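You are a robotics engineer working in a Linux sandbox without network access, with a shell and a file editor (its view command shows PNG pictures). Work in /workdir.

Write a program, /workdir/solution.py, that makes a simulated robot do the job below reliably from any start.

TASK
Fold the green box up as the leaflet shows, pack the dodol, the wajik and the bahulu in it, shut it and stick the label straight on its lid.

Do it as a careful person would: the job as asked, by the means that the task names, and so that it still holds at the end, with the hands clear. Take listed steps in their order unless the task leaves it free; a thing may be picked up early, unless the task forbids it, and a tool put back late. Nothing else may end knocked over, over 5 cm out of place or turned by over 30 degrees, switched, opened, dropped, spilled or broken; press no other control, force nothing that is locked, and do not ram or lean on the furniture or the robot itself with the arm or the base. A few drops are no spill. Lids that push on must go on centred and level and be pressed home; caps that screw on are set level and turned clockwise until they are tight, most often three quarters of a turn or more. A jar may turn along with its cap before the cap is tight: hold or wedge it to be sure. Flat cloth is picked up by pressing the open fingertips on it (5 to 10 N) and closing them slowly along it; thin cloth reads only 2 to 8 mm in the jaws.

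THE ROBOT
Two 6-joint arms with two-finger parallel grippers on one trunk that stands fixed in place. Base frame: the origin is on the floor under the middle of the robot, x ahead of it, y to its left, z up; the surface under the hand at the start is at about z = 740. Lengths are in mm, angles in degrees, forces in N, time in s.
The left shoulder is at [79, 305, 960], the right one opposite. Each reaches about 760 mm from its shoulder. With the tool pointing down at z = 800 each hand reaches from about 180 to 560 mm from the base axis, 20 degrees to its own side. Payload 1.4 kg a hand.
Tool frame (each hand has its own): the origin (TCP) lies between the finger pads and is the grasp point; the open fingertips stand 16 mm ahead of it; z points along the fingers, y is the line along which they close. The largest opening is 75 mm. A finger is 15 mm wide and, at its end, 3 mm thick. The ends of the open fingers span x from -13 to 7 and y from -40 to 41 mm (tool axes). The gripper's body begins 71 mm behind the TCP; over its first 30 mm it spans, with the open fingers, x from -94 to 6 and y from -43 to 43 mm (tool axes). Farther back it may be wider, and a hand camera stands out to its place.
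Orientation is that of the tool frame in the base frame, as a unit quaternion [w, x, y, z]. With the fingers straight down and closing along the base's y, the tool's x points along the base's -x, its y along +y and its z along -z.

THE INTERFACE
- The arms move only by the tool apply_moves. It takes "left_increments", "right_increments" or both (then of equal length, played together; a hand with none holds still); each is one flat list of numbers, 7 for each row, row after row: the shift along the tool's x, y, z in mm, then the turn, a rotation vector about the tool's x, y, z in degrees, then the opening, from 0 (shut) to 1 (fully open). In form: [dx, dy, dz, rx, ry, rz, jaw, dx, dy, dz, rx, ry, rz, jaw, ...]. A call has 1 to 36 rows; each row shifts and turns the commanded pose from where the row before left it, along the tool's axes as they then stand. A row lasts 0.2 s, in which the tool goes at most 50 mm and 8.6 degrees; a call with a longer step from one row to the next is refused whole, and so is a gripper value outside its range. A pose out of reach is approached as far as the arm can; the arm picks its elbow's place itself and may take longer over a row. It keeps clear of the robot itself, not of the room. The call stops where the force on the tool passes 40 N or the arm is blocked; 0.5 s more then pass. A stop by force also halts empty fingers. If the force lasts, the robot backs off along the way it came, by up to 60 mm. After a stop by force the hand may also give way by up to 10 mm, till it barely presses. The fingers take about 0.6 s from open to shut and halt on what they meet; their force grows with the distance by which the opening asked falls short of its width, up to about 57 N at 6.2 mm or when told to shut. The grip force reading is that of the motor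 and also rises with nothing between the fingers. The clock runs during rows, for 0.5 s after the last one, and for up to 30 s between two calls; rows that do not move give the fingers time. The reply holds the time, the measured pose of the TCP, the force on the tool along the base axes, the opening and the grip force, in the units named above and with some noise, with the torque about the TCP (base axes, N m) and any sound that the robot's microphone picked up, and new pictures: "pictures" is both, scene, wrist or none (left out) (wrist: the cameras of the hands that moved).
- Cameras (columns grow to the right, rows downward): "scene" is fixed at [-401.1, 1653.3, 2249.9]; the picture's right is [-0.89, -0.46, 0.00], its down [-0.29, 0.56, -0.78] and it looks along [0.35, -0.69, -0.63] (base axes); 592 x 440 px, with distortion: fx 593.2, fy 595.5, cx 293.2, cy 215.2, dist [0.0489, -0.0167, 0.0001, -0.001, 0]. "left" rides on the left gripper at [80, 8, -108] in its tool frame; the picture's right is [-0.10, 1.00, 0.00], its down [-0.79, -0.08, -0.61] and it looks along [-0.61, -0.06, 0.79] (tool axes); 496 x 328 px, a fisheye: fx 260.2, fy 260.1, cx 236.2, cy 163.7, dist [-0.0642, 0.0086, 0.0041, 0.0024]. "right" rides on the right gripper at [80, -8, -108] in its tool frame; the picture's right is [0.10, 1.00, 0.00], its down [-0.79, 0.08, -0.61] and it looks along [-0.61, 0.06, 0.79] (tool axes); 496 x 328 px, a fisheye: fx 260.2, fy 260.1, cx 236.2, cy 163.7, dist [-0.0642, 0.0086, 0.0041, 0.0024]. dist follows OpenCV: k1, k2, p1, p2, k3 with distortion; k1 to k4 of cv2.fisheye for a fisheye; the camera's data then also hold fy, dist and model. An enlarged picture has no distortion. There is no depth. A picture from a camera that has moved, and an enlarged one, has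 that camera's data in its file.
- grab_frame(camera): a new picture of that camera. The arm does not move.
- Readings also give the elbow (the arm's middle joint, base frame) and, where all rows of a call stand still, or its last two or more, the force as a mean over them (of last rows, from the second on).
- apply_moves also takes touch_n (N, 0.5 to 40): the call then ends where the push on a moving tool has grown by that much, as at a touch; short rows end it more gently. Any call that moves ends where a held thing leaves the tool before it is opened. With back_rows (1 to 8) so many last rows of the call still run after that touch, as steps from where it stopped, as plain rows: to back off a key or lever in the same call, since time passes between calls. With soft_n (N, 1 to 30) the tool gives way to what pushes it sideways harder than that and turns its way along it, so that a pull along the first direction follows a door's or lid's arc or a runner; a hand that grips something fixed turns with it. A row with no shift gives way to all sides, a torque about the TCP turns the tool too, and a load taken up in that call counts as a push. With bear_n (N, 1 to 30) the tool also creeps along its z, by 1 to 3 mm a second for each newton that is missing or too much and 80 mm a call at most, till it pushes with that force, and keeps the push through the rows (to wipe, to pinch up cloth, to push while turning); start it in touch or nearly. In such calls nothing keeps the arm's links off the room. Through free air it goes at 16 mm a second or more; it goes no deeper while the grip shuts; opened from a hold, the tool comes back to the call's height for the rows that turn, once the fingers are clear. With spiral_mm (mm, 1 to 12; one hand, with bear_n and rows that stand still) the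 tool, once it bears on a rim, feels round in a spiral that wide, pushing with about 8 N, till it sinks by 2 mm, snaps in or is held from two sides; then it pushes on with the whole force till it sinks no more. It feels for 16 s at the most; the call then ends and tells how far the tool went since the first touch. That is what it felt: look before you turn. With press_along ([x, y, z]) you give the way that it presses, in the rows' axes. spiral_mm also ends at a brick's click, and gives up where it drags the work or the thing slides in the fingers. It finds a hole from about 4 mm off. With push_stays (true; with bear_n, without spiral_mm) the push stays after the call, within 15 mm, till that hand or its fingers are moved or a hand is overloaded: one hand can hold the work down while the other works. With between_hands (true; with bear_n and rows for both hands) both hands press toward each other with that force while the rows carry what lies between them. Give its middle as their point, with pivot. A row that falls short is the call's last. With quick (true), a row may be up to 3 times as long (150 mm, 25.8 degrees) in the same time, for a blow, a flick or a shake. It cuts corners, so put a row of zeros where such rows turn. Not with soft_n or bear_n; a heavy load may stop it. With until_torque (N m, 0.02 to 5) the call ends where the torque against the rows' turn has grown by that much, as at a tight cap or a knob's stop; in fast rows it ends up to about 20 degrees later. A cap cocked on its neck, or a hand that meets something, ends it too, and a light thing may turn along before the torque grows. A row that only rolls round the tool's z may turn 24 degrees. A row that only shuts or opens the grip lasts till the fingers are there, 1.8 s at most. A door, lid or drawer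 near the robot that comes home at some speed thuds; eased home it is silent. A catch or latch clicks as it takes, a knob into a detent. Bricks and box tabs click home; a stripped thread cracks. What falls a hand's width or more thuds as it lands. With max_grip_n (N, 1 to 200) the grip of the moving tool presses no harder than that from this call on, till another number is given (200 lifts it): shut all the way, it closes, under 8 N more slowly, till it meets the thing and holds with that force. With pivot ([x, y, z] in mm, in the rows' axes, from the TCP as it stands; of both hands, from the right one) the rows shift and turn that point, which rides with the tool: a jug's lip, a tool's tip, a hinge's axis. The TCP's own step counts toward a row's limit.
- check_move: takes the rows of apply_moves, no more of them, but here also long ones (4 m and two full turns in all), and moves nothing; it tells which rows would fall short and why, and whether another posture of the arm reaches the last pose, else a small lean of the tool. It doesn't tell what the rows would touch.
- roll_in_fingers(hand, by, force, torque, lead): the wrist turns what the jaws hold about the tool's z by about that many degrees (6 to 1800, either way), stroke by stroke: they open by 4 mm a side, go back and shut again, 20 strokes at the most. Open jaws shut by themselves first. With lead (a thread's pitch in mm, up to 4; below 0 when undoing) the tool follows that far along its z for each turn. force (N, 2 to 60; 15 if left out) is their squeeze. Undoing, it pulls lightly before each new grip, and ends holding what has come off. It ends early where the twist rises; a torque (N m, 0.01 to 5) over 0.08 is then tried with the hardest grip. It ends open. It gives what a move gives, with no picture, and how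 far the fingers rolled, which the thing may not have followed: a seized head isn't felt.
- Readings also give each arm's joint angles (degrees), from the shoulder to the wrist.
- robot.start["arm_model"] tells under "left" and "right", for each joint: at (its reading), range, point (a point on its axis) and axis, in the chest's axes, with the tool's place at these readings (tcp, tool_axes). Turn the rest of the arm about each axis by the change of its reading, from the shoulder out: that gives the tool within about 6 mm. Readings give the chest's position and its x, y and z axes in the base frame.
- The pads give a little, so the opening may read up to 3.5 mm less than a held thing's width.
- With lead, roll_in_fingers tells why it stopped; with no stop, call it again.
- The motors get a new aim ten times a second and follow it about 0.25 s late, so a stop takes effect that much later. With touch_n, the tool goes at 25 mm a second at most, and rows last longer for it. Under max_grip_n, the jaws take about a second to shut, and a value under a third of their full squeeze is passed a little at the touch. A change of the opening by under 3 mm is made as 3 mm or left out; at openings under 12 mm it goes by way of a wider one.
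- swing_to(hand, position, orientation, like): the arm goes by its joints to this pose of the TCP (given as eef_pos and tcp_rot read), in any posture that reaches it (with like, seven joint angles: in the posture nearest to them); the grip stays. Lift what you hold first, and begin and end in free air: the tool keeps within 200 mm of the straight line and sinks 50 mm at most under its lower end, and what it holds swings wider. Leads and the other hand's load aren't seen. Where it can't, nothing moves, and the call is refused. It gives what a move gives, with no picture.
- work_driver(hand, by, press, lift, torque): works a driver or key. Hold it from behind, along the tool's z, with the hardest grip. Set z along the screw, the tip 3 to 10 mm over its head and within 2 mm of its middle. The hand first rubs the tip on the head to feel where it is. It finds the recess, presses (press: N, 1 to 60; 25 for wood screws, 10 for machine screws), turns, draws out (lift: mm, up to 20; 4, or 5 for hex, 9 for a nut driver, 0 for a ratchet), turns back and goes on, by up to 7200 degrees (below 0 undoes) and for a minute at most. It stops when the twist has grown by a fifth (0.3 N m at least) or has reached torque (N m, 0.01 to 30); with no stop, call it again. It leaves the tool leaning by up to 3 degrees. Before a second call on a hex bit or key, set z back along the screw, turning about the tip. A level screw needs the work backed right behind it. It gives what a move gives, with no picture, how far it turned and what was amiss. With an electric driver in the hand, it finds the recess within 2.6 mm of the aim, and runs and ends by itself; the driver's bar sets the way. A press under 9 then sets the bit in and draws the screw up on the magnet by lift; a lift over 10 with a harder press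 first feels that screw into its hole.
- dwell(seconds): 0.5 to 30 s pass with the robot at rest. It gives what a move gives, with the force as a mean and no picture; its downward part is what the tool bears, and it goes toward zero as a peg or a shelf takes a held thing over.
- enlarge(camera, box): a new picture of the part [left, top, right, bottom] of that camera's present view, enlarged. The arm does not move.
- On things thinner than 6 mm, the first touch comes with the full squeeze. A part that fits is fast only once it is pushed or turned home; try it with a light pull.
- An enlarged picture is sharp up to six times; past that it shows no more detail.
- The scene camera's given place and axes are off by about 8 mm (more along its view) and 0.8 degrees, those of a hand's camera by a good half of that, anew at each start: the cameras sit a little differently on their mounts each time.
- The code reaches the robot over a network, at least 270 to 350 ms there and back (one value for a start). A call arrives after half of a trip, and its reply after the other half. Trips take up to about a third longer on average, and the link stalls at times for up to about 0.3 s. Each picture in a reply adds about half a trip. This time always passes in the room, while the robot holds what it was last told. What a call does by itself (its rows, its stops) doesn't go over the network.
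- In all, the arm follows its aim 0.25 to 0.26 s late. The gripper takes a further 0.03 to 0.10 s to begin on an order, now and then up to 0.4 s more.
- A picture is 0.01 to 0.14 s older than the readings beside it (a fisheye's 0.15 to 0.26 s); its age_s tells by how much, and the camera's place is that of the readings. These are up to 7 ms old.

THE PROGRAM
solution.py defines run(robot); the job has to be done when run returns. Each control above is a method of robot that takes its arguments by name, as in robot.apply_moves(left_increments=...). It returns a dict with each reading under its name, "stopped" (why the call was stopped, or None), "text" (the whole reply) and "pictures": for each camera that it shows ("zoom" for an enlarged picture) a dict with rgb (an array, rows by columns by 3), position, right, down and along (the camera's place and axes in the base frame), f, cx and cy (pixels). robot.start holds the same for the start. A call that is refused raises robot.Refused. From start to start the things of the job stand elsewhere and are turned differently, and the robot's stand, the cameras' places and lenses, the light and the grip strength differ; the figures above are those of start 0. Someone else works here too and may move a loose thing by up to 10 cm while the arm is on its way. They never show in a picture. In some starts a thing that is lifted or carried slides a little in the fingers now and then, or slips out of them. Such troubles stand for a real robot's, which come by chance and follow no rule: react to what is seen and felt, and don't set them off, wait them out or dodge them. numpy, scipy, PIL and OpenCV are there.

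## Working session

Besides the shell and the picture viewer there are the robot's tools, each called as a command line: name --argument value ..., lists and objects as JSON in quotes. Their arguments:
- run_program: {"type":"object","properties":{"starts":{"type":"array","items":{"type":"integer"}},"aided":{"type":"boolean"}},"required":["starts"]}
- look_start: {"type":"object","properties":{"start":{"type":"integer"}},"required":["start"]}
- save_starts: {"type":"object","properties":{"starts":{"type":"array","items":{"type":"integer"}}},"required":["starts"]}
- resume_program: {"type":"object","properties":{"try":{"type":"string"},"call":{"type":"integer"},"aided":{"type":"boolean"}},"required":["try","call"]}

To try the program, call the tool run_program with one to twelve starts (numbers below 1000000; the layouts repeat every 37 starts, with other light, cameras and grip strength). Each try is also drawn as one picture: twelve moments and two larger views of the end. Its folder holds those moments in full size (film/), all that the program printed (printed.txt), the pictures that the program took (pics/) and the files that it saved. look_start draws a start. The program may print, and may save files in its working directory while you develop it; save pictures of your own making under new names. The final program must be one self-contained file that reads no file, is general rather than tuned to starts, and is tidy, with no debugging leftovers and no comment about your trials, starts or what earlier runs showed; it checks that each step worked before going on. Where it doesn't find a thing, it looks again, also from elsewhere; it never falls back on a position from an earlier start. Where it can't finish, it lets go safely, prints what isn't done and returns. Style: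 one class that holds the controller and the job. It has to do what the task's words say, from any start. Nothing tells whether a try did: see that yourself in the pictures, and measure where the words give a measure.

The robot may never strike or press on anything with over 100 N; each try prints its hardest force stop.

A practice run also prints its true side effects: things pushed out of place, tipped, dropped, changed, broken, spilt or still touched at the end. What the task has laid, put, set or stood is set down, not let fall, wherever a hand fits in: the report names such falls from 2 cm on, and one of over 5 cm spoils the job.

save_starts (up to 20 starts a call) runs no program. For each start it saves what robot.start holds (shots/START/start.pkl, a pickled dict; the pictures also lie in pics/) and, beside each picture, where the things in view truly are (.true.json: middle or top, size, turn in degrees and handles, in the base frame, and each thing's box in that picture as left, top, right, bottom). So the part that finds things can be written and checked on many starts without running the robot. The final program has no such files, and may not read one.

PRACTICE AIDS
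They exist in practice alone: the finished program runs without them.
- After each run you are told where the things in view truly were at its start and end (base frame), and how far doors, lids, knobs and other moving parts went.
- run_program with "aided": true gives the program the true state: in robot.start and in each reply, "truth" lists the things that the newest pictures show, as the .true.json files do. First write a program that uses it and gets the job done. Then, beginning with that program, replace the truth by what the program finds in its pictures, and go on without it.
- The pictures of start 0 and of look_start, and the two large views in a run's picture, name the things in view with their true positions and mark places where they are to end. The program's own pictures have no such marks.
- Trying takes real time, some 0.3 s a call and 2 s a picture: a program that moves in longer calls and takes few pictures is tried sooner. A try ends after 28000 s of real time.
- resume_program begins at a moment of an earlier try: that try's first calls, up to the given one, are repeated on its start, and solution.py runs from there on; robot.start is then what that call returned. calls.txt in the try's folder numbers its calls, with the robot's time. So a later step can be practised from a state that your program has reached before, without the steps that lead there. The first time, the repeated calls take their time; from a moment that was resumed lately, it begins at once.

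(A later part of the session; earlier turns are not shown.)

```bash
cd /workdir && cat src/40_fold.py
```

```text
    # ---------------------------------------------------------------- folding

    @staticmethod
    def set_by(rest, angle, seconds=0):
        """Where a crease rests after it has been held at an angle."""
        slack = YIELD * np.exp(-seconds / CREEP)
        return min(rest, SET_SHARE * (angle + slack)) if angle < -slack else max(rest, SET_SHARE * (angle - slack))

    def moment(self, name, angle, rest=None):
        """The moment (N mm) that holds a crease at an angle."""
        return (LID_CREASE if name == "lid" else CREASE) * self.panels[name].length * (angle - self.set_by(self.angles[name] if rest is None else rest, angle))

    def flap_angle(self, name):
        return self.angles[name] + (self.angles[name.replace("inner", "top")] if "inner" in name else 0)

    @staticmethod
    def flap_at(name, angle):
        """The crease angles that turn a flap. An inner wall turns about two creases."""
        top = angle ** 3 / 180 ** 2 / 2
        return {name: angle - top, name.replace("inner", "top"): top} if "inner" in name else {name: angle}

    def ears(self, name):
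        return [child for child, panel in self.panels.items() if panel.parent == name and "ear" in child]

    def kin(self, name):
        """The panels that fingers may touch when they take a flap."""
        return [name, self.panels[name].parent, *(ear for ear in self.ears(name) if self.angles[ear] < 20)]

    def lever_step(self, name, top):
        """One finger presses on a flat flap's crease, the other takes its edge, and the hand tips it up."""
        panel, (length, spots) = self.panels[name], FLAPS[name]
        spot, flip, lean = choices(spots, (1, -1), (0, 8, -8))
        crease, x = panel.hinge + panel.axis * spot[:, None] + Z * HALF_CARD, panel.axis * flip[:, None]
        turns = aimed(-Z * cos(lean[:, None]) + x * sin(lean[:, None]), x)
        outward = np.sign(turns[:, :, 1] @ panel.way)
        rest = max(self.flap_angle(name), 0)
        depth = length * sin(rest)

        def on(angle, along, up=0, jaw=None, share=1.0, **more):
            heel = along * (np.exp(1j * np.radians(angle)) if along > 0 else 1)
            span = length * np.exp(1j * np.radians(angle)) - heel
            jaw = jaw or np.sqrt(abs(span) ** 2 - depth ** 2)
            tilt = np.degrees(np.angle(span) - np.arcsin(depth / abs(span))) - 3
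            at = np.c_[-6.3 * np.sign(lean), -outward * jaw / 2, 0 * lean]
            goal = placed(spin(panel.axis, tilt) @ turns, crease + panel.way * heel.real + Z * (heel.imag + up), at)
            return to(goal, jaw=jaw, at=at * (1, share, 1), angles={name: angle}, **more)

        start, share = length * cos(rest) + 6.5 - OPEN, self.random.uniform(0.5, 0.75)
        lift = [on(rest + top * t, min(start + 2.5, -3) * (1 - t)) for t in np.linspace(0, 1, 7)[1:]]
        step = self.step(
            "lever " + name, self.lever, abs(lean) / 1.5, self.kin(name),
            above=[on(rest, start, 50, OPEN)], near=[on(rest, start, 9, OPEN)],
            press=[on(rest, start, 0, OPEN, 0.2, force=-3 * Z, rows=2), to(rows=2),
                   on(rest, start, 0, OPEN, share, force=-LEVER_PRESS * Z, rows=2), on(rest, start + 2.5, share=share, rows=4)],
            lift=lift, leave=[on(rest + top, -6, 0, OPEN, force=0 * Z, rows=2), on(rest + top / 2, -8, 8, OPEN), on(rest + 8, start, 60, OPEN)])
        step.phases["lift"] = [dict(way, jaw=0) for way in [dict(step.phases["press"][-1], rows=2), *lift]]
        step.seconds = 8
        step.after, step.disturbs = {name: self.set_by(rest, rest + top, step.seconds)}, self.ears(name)
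        return step

    def lever(self, job):
        self.begin(job)
        self.play(job, "near")
        self.settle(job.hand)
        self.play(job, "press", max_grip_n=200)
        self.play(job, "lift", max_grip_n=self.random.uniform(9, 12.5))
        self.wait(job.step.seconds)
        self.play(job, "leave", max_grip_n=200)

    def pinch_ways(self, name, spots, leans, angle=90.0, depth=30.0, held=False):
        """Waypoints that close a hand on a raised flap and stand it at an angle; the grip on it; the costs."""
        panel, rest = self.panels[name], self.flap_angle(name)
        length = FLAPS[name][0]
        spot, flip, lean = choices(spots, (1, -1), leans)
        x = panel.axis * flip[:, None]
        turns = aimed(-panel.way * cos(lean[:, None]) + x * sin(lean[:, None]), x)
        outward = -np.sign(turns[:, 2, 1])
        frame = self.folded(self.flap_at(name, angle))[name]

        def at_edge(a, deep, jaw, clear=0, **more):
            edge = carry(self.folded(self.flap_at(name, a))[name], panel.hinge + panel.way * length + panel.axis * spot[:, None])
            at = np.c_[-6.3 * np.sign(lean), outward * (jaw / 2 - clear), 0 * lean]
            goal = placed(frame[:3, :3] @ turns, edge - frame[:3, :3] @ panel.way * deep, at)
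            low = 2 - goal[:, 2, 3] + abs(goal[:, 2, 1]) * jaw / 2 + abs(goal[:, 2, 0]) * 6.3
            return to(goal @ shift(np.outer(np.maximum(low, 0) / goal[:, 2, 2].clip(max=-0.3), Z)), jaw=jaw,
                      angles=self.flap_at(name, a), **more)

        if 0 < rest < angle - 22:
            depth = min(depth, length * sin(rest))
            stages = np.linspace(rest, angle, 2 + int((angle - rest) / 11))
            spans = depth / np.tan(np.radians(stages + 90 - angle))
            wide = min(spans[0] + 28, OPEN)
            ways = [at_edge(rest, deep, wide, 12) for deep in (-22, depth)]
            ways += [at_edge(a, depth, np.clip(span + 4, 14, wide - 8), -1.5, force=-PINCH_PRESS * Z, rows=2) for a, span in zip(stages, spans)]
        else:
            slant = depth * np.tan(np.radians(np.clip(rest - angle, -45, 55)))
            ways = [at_edge(rest, deep, 36 + abs(slant), 18 + max(slant, 0)) for deep in (-22, depth)]
        ways += [to(rows=2), at_edge(angle, depth, 0, rows=3), to(force=-PINCH_PRESS * Z * (not held), rows=2)]
        return ways, inv(frame) @ ways[-2]["goal"], abs(lean) / 5 + abs(angle - 90) / 8

    def pinch(self, job):
        h, thick = job.hand, 5 + 8 * ("outer" in job.step.title)
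        self.play(job, "pinch", max_grip_n=200)
        for _ in range(2):
            if self.width(h) > thick:
                self.await_jaws(h)
            if self.width(h) > thick:
                self.move({h: to(jaw=self.width(h) + 8, rows=3)})
                self.settle(h, times=1)
                self.move({h: to(jaw=0, rows=5)})
        if not 0.8 < self.width(h) < thick + 3:
            raise Snag("the flap is not in the fingers")
        planned = self.arms[job.hand].goal
        off = self.where(job.hand)[:3, 3] - planned[:3, 3]
        job.place, job.slip = shift(off * (1, 1, 0)) @ job.place, shift(planned[2, :3] * off[2])

    def letting_go(self, name, grip, angles):
        frame = self.folded(angles)[name]
        along = frame[:3, :3] @ self.panels[name].way
        return [to(frame @ grip, jaw=0, angles=angles, force=0 * Z), to(jaw=34, rows=2), to(shift(along * 55) @ frame @ grip)]

    def fold_step(self, name, peak, seconds, angle):
        """A hand pinches a raised flap and bends it over, against the table."""
        ways, grip, costs = self.pinch_ways(name, FLAPS[name][1], (0, 15, -15, 30, -30, 42, -42), angle)
        rest = self.set_by(self.flap_angle(name), peak - 15 * ("inner" in name), seconds)

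        def at(a):
            angles = self.flap_at(name, a)
            frame = self.folded(angles)[name]
            moment = self.moment(name, angles[name]) * (a > rest)
            hinge = carry(inv(grip), self.panels[name].hinge + self.panels[name].axis * (grip[:, :3, 3] @ self.panels[name].axis)[:, None, None])
            lever = (inv(frame @ grip)[:, :3, :3] @ self.panels[name].way) * -moment / PINCH_PRESS
            return to(frame @ grip, jaw=0, angles=angles, force=-PINCH_PRESS * Z, at=hinge[:, 0] + lever)

        loose = max(min(angle, rest + 35), rest)
        step = self.step(
            f"fold {name} from {angle} to {peak}", self.fold, costs, self.kin(name), above=ways[:1], pinch=ways[1:],
            over=[at(a) for a in np.linspace(angle, peak, 2 + int((peak - angle) / 14))[1:]],
            back=[at(a) for a in np.linspace(peak, loose, 2 + int((peak - loose) / 20))[1:]],
            leave=self.letting_go(name, grip, self.flap_at(name, loose)))
        step.seconds, step.after = seconds, self.flap_at(name, rest)
        step.disturbs = self.ears(name)
        return step

    def fold(self, job):
        self.begin(job)
        self.pinch(job)
        self.play(job, "over")
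        if job.step.seconds:
            self.settle(job.hand, times=1, within=4)
            self.wait(job.step.seconds)
        self.play(job, "back")
        self.play(job, "leave")

    def handles(self):
        """Grips on the standing flaps, by which the box can be slid. Raising a low one pushes the box, best not toward the table's edge."""
        steps, flat, at_brink = [], self.angles["back"] < 70, self.box_room(self.box[None])[0, -1] < 10
        for name, cost in (("front", 0), *((h + " inner", 12 * flat) for h in HANDS), ("tuck", 24)):
            rest = self.flap_angle(name)
            if rest < 13 or (name != "front" and 20 < self.angles["back"] < 66 and self.slack < 16):
                continue
            if self.folded()[self.panels[name].line[-2 - ("inner" in name)]][2, 2] < cos(12):
                continue
            extras = {56: 0, 64: 0, 76: 20, 88: 30} if rest < 30 or cost else {90: 0, 70: 0} if rest < 70 else {90: 0}
            cost += 60 * max(self.box[0, :3] @ self.panels[name].way, 0) * (rest < 38 and at_brink)
            for angle, extra in extras.items():
                ways, grip, costs = self.pinch_ways(name, FLAPS[name][1], (0, 17, -17, 32, -32), angle)
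                steps.append(self.step("slide by " + name, self.slide, costs + cost + extra + 14 * (rest < 30), self.kin(name),
                                       above=ways[:1], pinch=ways[1:], leave=self.letting_go(name, grip, self.flap_at(name, angle))))
                steps[-1].after = self.flap_at(name, self.set_by(rest, angle, 6))
                if 32 < self.angles["back"] < 66:
                    steps[-1].after["back"] = min(self.angles["back"], 45)
                steps[-1].disturbs = ["back"] if 32 < self.angles["back"] < 86 else []
        return steps + [self.wall_handle(side) for side in HANDS if self.flap_angle(side + " inner") > 170]

    def wall_handle(self, side, press=PINCH_PRESS):
        y, flip, lean = choices((0, -14, -28), (1, -1), (0, 17, -17, 32, -32))
        x = Y * flip[:, None]
        goals = pose(aimed(-Z * cos(lean[:, None]) + x * sin(lean[:, None]), x), np.c_[0 * y - 95 * SIDE[side], y, 0 * y + 42])
        return self.step(f"slide by {side} outer", self.slide, abs(lean) / 5 + abs(y) / 12, self.side_wall(side),
                         above=[to(shift(0, 0, 48) @ goals, jaw=36)],
                         pinch=[to(goals, force=-press * Z * (press > PINCH_PRESS)), to(rows=2), to(jaw=0, rows=3), to(force=-press * Z, rows=2)],
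                         leave=[to(force=0 * Z), to(jaw=34, rows=2), to(shift(0, 0, 55) @ goals)])

    def steadied(self, step, side):
        """Has the other hand hold the box by the far side wall during a step, if that wall stands."""
        if self.flap_angle(OTHER[side] + " inner") > 165:
            step.holders, step.hold = self.wall_handle(OTHER[side], PINCH_HOLD), PINCH_HOLD
        return step

    def side_wall(self, side):
        return [name for name in self.panels if side in name and "wing" not in name]

    def against(self, name, angles, turns, points):
        """Poses in which shut fingers lie against the outer face of a panel, and how far they had to give way."""
        panel, frame = self.panels[name], self.folded(angles)[name]
        goals = pose(turns, carry(frame, points))
        balls, radii = carry(inv(frame) @ goals, self.fingers[:, :3]), self.fingers[:, 3]
        inside = (balls[..., :2] @ panel.normals.T < panel.limits + radii[:, None]).all(-1)
        depth = np.where(inside, balls[..., 2] + radii, 0).max(-1)
        goals = shift(-frame[:3, 2] * depth[:, None]) @ goals
        goals[:, 2, 3] = np.maximum(goals[:, 2, 3], 8)
        return goals, depth

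    def push_step(self, name, peak, seconds):
        """Shut fingers push a standing flap over, while the other hand holds the box."""
        panel, rest = self.panels[name], self.angles[name]
        if "ear" in name:
            radius, spots = 40, (82 * np.sign(panel.outline[0, 1]) * panel.axis[1],)
        else:
            radius, spots = FLAPS[name][0] - 16, FLAPS[name][1]
        turns, tilts = uprights((14, 28, 40, 50))
        k, spot, follow = choices(range(len(turns)), spots, (0, 0.4, 0.8) if "ear" in name else (0,))
        axis = self.folded()[name][:3, :3] @ panel.axis
        points = (panel.hinge + panel.way * radius + panel.axis * spot[:, None]) * (1, 1, 0)
        after = self.set_by(rest, peak, seconds)
        depths = []

        def at(a, clear=0, up=0, share=None):
            along = (panel.parent == "back" and share is None and not clear) * (90 - self.angles["back"] if name == "lid" else 6 * cos(a))
            angles = {name: a, "back": self.angles["back"] + along}
            goals, depth = self.against(name, angles, spin(axis, follow * (a - peak)) @ turns[k], points)
            normal = self.folded(angles)[name][:3, 2]
            depths.append(depth)
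            force = self.moment(name, a) if share is None else self.moment(name, peak) * share
            return to(shift(-unit(normal * (1, 1, 0.01)) * clear) @ goals @ shift(0, 0, -up), jaw=0, angles=angles, force=normal * force / radius)

        start, angles = [at(rest, 18, 55), at(rest, 14)], np.linspace(rest, peak, 10)
        over = [at(a) for a in angles]
        step = self.step(
            "push " + name, self.push, tilts[k] / 5 + np.max(depths, 0) / 3, (name,), True, above=start[:1],
            over=start[1:] + over,
            leave=[at(after + (peak - after) * t, share=t) for t in (0.66, 0.33, 0)] + [at(after - 4, 8, share=0), at(after - 4, 8, 65, 0)])
        step.holds, step.after = dict(over=seconds), {name: after}
        step.disturbs = [panel.parent, name.split()[0] + " wing"] if "ear" in name else ()
        return step

    def back_step(self, meet):
        """Shut fingers push the back wall over from behind. Until they meet it at an angle, the hand brushes the lid along."""
        panel, rest, peak = self.panels["back"], self.angles["back"], 144
        turns, tilts = uprights((14, 26, 38))
        k, spot = choices(range(len(turns)), (0, 32, -32, 60, -60, 80, -80))
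        points = panel.hinge * Y + 48 * Y + X * spot[:, None]
        after, meet = self.set_by(rest, peak, WALL_TIME), max(meet, rest)

        def at(a, share):
            angles = {"back": a, "lid": max(self.angles["lid"], 4) + max(a - 115, 0) / 6}
            force = self.folded(angles)["back"][:3, 2] * self.moment("back", peak) * share / 30
< truncated lines 250-256 >
...to(shift(0, 45 * cos(rest), 45) @ clear, jaw=0, force=0 * Z)
        step = self.step(
            "push back", self.push, tilts[k] / 8 + abs(spot) / 30, ("back", "lid"), True, above=[above],
            over=[to(clear)] + [at(a, (a - 55) / (peak - 55)) for a in np.linspace(meet, peak, 5)],
            leave=[at(a, (a - after) / (peak - after)) for a in np.linspace(peak, meet, 3)[1:]]
            + [to(clear, force=0 * Z, angles={}), dict(above, angles={})])
        step.holds, step.after, step.disturbs = dict(over=WALL_TIME), {"back": after}, ["lid", *self.ears("back")]
        step.hold = 18.0
        for slabs in step.slabs:
            slabs.update({name: (frame, low - 11 * X, high + 11 * X) for name, (frame, low, high) in slabs.items() if "wing" in name})
        return step

    def push(self, job):
        self.begin(job)
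        self.hold(job)
        self.bend(job)

    def linked(self, name, grip, angles, rests, press=0.0):
        """A waypoint for a hand that holds a panel and bends the parallel creases that lead to it."""
        frames, axis = self.folded(angles), self.panels[name].axis
        rests.update({k: self.set_by(rest, angles[k]) for k, rest in rests.items()})
        hinges = np.array([carry(frames[k], self.panels[k].hinge) for k in rests])
        moments = np.array([self.moment(k, angles[k], rest) for k, rest in rests.items()])
        levers, goal = np.cross(axis, hinges[-1] - hinges), frames[name] @ grip
        force = np.linalg.solve(levers.T @ levers + 150 * np.eye(3), levers.T @ (moments - moments[-1]) - 150 * press * Z)
        point = hinges[-1] + np.cross(force, axis) * moments[-1] / max(force @ force, 4) + axis * (goal[:, :3, 3] @ axis)[:, None]
        return to(goal, jaw=0, angles=angles, force=force, at=carry(inv(goal), point[:, None])[:, 0])

    def lift_step(self, slope, peak, last):
        """A hand takes the tuck and draws lid and back wall up by it, like one taut strut."""
        back, lid = self.angles["back"], self.angles["lid"]
        slope = max(slope, back + lid + self.angles["tuck"] - 10)
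        ways, grip, costs = self.pinch_ways("tuck", (0, 28, -28, 52, -52), (0, 14, -14, 28, -28, 40, -40), slope - back - lid, 34, True)

        def at(a, pull):
            angles = {"back": a, "lid": lid + (a - back) / 11 * (pull > 1)}
            angles["tuck"] = np.interp(a, (back, back + 45, peak), (slope, slope + 14, last)) - a - angles["lid"]
            force = (0, pull * min(a / 60, 1), self.moment("back", a) / 200 * (pull > 1) + 0.2)
            return to(self.folded(angles)["tuck"] @ grip, jaw=0, angles=angles, force=self.folded(angles)["lid"][:3, :3] @ force)

        rest = self.set_by(back, peak)
        leave = [at(a, 1) for a in np.linspace(peak, rest + 8, 4)[1:]]
        step = self.step("lift the lid", self.bend_by_pinch, costs, ("tuck",), True, above=ways[:1], pinch=ways[1:],
                         over=[at(a, 2.5) for a in np.linspace(back, peak, 10)[1:]],
                         leave=leave + self.letting_go("tuck", grip, leave[-1]["angles"]))
        step.holds, step.after, step.disturbs = dict(over=0), {"back": rest - 12}, ["lid", "tuck", *self.ears("back")]
        return step

    def bend_by_pinch(self, job):
        self.begin(job)
        self.hold(job)
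        self.pinch(job)
        self.bend(job)

    def raise_step(self, side, slope):
        """A hand pinches an inner wall and stands its outer wall up."""
        name, outer = side + " inner", side + " outer"
        ways, grip, costs = self.pinch_ways(name, (0, 22, -22), (0, 15, -15, 28, -28, 40, -40))
        fold = self.flap_angle(name)

        def at(a, top):
            return {outer: a, **self.flap_at(name, top - a)}

        rests = {k: self.angles[k] for k in (outer, name)}
        over = [self.linked(name, grip, at(92 * t, 90 + (slope - 90) * t), rests, PINCH_PRESS) for t in np.linspace(0, 1, 8)[1:]]
        rest = self.set_by(0, 92, 4)
        step = self.step(
            "raise " + side, self.bend_by_pinch, costs + (120 - slope) / 3, (name,), True, above=ways[:1], pinch=ways[1:],
            over=over, leave=self.letting_go(name, grip, at(rest + 4, min(rest + fold, slope))))
        step.holds, step.after = dict(over=4), {outer: rest}
        return self.steadied(step, side)

    def roll_step(self, side, lag=None):
        """One finger rolls the inner wall in and the other backs the outer wall. The hand leans along
        the wall so far that its palm then bears on the wall's top and presses the tabs home."""
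        name, outer = side + " inner", side + " outer"
        panel, fold, start = self.panels[name], self.flap_angle(name), self.angles[outer]
        lean, tilt = choices((44, 48, 52), (25, 15) if fold < 85 else (32, 26))
        turns = aimed(-Z * cos(lean[:, None]) + Y * sin(lean[:, None]), -Y)
        spot = Y * (RIDGE_SPOT - turns @ PALM * Y)

        def at(a, bent, radius, jaw, share, push=0, clear=0, up=0, finger=name, **more):
            angles = {outer: a, **self.flap_at(name, bent)}
            frame = self.folded(angles)[finger]
            point = carry(frame, self.panels[finger].hinge * X + panel.way * radius + spot)
            tip = np.array([6.3, SIDE[side] * (jaw / 2 if finger == outer else -jaw / 2 - 2.7 * (a + bent < 170)), 0])
            goal = placed(spin(panel.axis, -tilt * share) @ turns, point + panel.way * clear + Z * up, tip)
            return to(goal, jaw=jaw, angles=angles, at=tip, force=frame[:3, 2] * push, **more)

        def palm(up, jaw, down=0, **more):
            goal = placed(turns, panel.way * 95 + RIDGE_SPOT * Y + Z * (WALL + 5 + up), PALM)
            return to(goal, jaw=jaw, angles={outer: 90, **self.flap_at(name, 180), "front": 90}, at=PALM,
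                      force=0.3 * Y * max(down - 10, 0) - Z * down, **more)

        if fold < 85:
            above = at(start, fold, 31, 66, 1, clear=14, up=45)
            over = [at(start, fold, 31, 66, 1, clear=14), at((start + 84) / 2, fold + 6, 32, 66, 1, 0.6),
                    at(85, max(fold + 12, 58), 35, 66, 1, 1), at(89, max(fold + 16, 74), 39, 66, 1, 1.5), at(90, 92, 43, 62, 1, 1.5)]
        else:
            above = at(start, fold, 49, OPEN, 1, clear=22, up=45, finger=outer)
            over = [at(a, fold, 49, OPEN, 1, push, clear, finger=outer) for a, push, clear in ((start, 0, 22), (start, 1, 0), (72, 1, 0), (88, 1, 0))]
        down = [at(90, bent, radius, jaw, share, push, rows=3)
                for bent, radius, jaw, share, push in ((106, 46, 54, 1, 1.5), (120, 50, 50, 0.5, 2), (135, 54, 45, 0.2, 3), (144, 57, 41, 0, 4))
                if bent > min(fold, 110)]
        step = self.step(
            "roll " + side, self.roll, (lean - 44) / 2 + (tilt.max() - tilt) / 3, self.side_wall(side), True,
            above=[above], over=over, down=down + [to(rows=2)],
            squeeze=[at(90, 154, 54, 31, 0, 3, rows=2), at(90, 165, 50, 20, 0, 3, rows=2), palm(5, 0, 2, rows=5)],
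            press=[palm(2, LOOSE, 2, rows=4), palm(0, LOOSE, 8, rows=2), palm(0, LOOSE, RIDGE_PRESS, rows=4)],
            leave=[palm(0, LOOSE, rows=4), palm(4, 30, rows=2), palm(80, 30)])
        step.palm, step.lag, step.disturbs = palm, lag, ["front", "back", side + " front ear", side + " back ear"]
        step.home = {outer: 90, side + " top": 80, name: 100, **dict.fromkeys(step.disturbs[2:], 90)}
        step.after, *step.mishaps = ({outer: a, side + " top": top, name: bent}
                                     for a, top, bent in ((51, 35, 72), (51, 10, 68), (85, 45, 87), (90, 81, 99)))
        return self.steadied(step, side)

    def roll(self, job):
        h, palm = job.hand, job.step.palm
        self.begin(job)
        self.hold(job)
        self.clicks = 0
        for phase in ("over", "down", "squeeze"):
            self.play(job, phase, max_grip_n=200)
        for _ in range(6):
            if self.width(h) > 9.5:
                wider = max(self.width(h) + 7, 18)
                self.play(job, [palm(0, wider, 3, rows=3), palm(0, wider, 11, rows=3), palm(0, 0, 8, rows=6)])
        if 7 < self.width(h) < 14:
            self.press_tabs(job)
        if self.clicks:
            self.angles.update(job.step.home, front=89.5, back=89)
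            fixed = [*job.step.home, *["front", "back"] * any(side + " outer" not in self.unsure for side in HANDS)]
            self.unsure = {name: doubt for name, doubt in self.unsure.items() if name not in fixed}
            job.step.after = job.step.mishaps = {}
        self.play(job, "leave")
        self.end(job)

    def press_tabs(self, job):
        """Presses the wall's top down till the tabs stand on the floor and its crease has set. The fingers then close just
        so far that the tabs are over their slots, since a squeeze would bind them, and the palm presses till they click."""
        h, palm, share = job.hand, job.step.palm, 1.0

        def press(jaw, *waits):
            nonlocal share
            for seconds in waits:
                with suppress(Snag):
                    seconds or self.clicks or self.play(job, [palm(0, jaw, SHOVE * share, lag=SHOVE_LAG * share)], quick=True)
                for _ in range(3 * bool(seconds and not self.clicks)):
                    with suppress(Snag):
                        self.play(job, [palm(0, jaw, RIDGE_PRESS * share, lag=LONGEST_LAG * share, rows=4)])
                        self.wait(seconds)
                        break
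                    share = max(share - 0.08, 0.76)

        for attempt in range(9):
            jaw, light = SNUG + (0, -0.3, 0.3)[attempt % 3], (13, 9, 16)[attempt % 3]
            self.play(job, [palm(0, LOOSE, 6, rows=5)])
            press(LOOSE, *((10, 0, 6, 0, 6) if attempt % 4 == 0 else (3,)))
            self.clicks or self.play(job, [palm(0, LOOSE, light, rows=4), palm(0, jaw, light, rows=10)])
            if self.reply[h + "_gripper_force"] < 12 and self.width(h) < SNUG + 0.8:
                press(jaw, 6, 0, 5, 0, 3)
            if self.clicks or (attempt > 3 and self.width(h) > LOOSE + 2):
                return

    def flap_steps(self, name, enough, peak=0, seconds=0):
        """The steps, each with its rank, that bring a flap nearer to standing."""
        angle = self.flap_angle(name)
        if angle > enough:
            return []
        if angle < 13:
            return [(rank, self.lever_step, name, top) for rank, top in ((2, 48), (4, 38), (12, 28))]
        if angle < 38:
            return [(rank, self.fold_step, name, top, seconds * (top == peak), start)
                    for rank, start, top in ((0, 56, peak), (0.5, 56, 95), (2, 66, peak), (2.5, 66, 100), (9, 84, 95))]
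        return [(0, self.fold_step, name, peak, seconds, start) for start in (90, 72)] + [(1, self.push_step, name, peak, seconds)]

    def side_steps(self, side):
        """The steps, each with its rank, that bring a side wall on once its ears are in."""
        if self.angles[side + " outer"] > 40:
            return [(0, self.roll_step, side, LONGEST_LAG + 8), (10, self.roll_step, side)] * int(self.flap_angle(side + " inner") < 170)
        return self.flap_steps(side + " inner", 35, 112) or [(0, self.raise_step, side, slope) for slope in (120, 100)]

    def folding_steps(self):
        """The steps that can come next, each with its rank. There are none once the tray stands."""
        a, steps = self.angles, []
        flat = [side for side in HANDS if a[side + " outer"] < 20]
        if a["back"] < 13:
            steps = [step for name in ("left inner", "right inner", "tuck") for step in self.flap_steps(name, 13)]
            steps += self.flap_steps("front", 78, 142, WALL_TIME)
        if len(flat) == 2:
            if not steps and a["back"] < 32:
                steps = [(0, self.lift_step, 56, 120, 116), (1, self.lift_step, 56, 113, 104), (3, self.lift_step, 64, 113, 104)]
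            if not steps and a["back"] < 74 and max(a[ear] for ear in self.ears("back")) < 25:
                steps = [(0, self.back_step, 104), (3, self.back_step, 117)]
            if not steps and max(a[ear] for ear in self.ears("front")) < 25:
                steps = self.flap_steps("front", 76, 142, WALL_TIME)
        begun = [side for side in HANDS if 35 < self.flap_angle(side + " inner") < 170 and side not in flat]
        ears = [[ear for ear in (side + " back ear", side + " front ear")
                 if a[ear] < (57 if begun or self.slack > 4 or self.history.count("push " + ear) > 1 else 62)] for side in flat]
        steps = steps or [(rank, self.push_step, names[0], peak, 10) for names in ears if names
                          for rank, peak in ((0, 126), (1, 112)) if a[names[0]] < SET_SHARE * peak - 10]
        if not steps and begun and a["back"] < 72 and a["lid"] < 8 and self.failures.get("push lid", 0) < 2:
            steps = [(0, self.push_step, "lid", 30, 6)] + [(10, *step[1:]) for step in self.side_steps(begun[0])]
        steps = steps or [step for side in begun or HANDS for step in self.side_steps(side)]
        return [(rank, make(*args)) for rank, make, *args in steps]

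    def advance(self, steps, move=False):
        """Does the best of some steps that can be done. Where there is no good one, or if told to, it moves the box.

        Tells whether a step ran to its end.
        """
        ranked = sorted(((rank + 3 * self.failures.get(step.title, 0), step) for rank, step in steps), key=lambda s: s[0])

        def first(steps):
            return next(filter(None, (self.arrange(step, self.box) for step in steps if not move)), None)

        safe = self.box_room(self.box[None])[0, -2:].min() > -20
        job = (safe and first(step for rank, step in ranked if rank < 10) or self.shift_for([step for rank, step in steps if rank < 10])
               or first(step for rank, step in ranked))
        if not job:
            self.slack, self.margins = min(self.slack + 4, 32), {title: margin // 2 for title, margin in self.margins.items()}
            raise Snag("no step can be done with the box where it is")
        before, ended = dict(self.angles), not hasattr(job, "way")
        self.history.append(job.step.title)
        try:
            job.step.run(job)
        except Snag as snag:
            self.recover(snag)
            ended = False
            if re.search("out of reach|no free way", str(snag)):
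                self.margins[job.step.title] = self.margins.get(job.step.title, 0) + 6
        self.inspect(job.hand, job.step.after, job.step.disturbs, job.step.mishaps)
        if hasattr(job, "way"):
            self.failures = {}
        elif all(abs(self.angles[name] - before[name]) < 3 for name in job.step.after):
            self.failures[job.step.title] = self.failures.get(job.step.title, 0) + 1
        if not hasattr(job, "way"):
            self.slack = 0
        return ended

    def fold_tray(self):
        steps = self.folding_steps()
        if steps:
            self.advance(steps)
        return not steps
```

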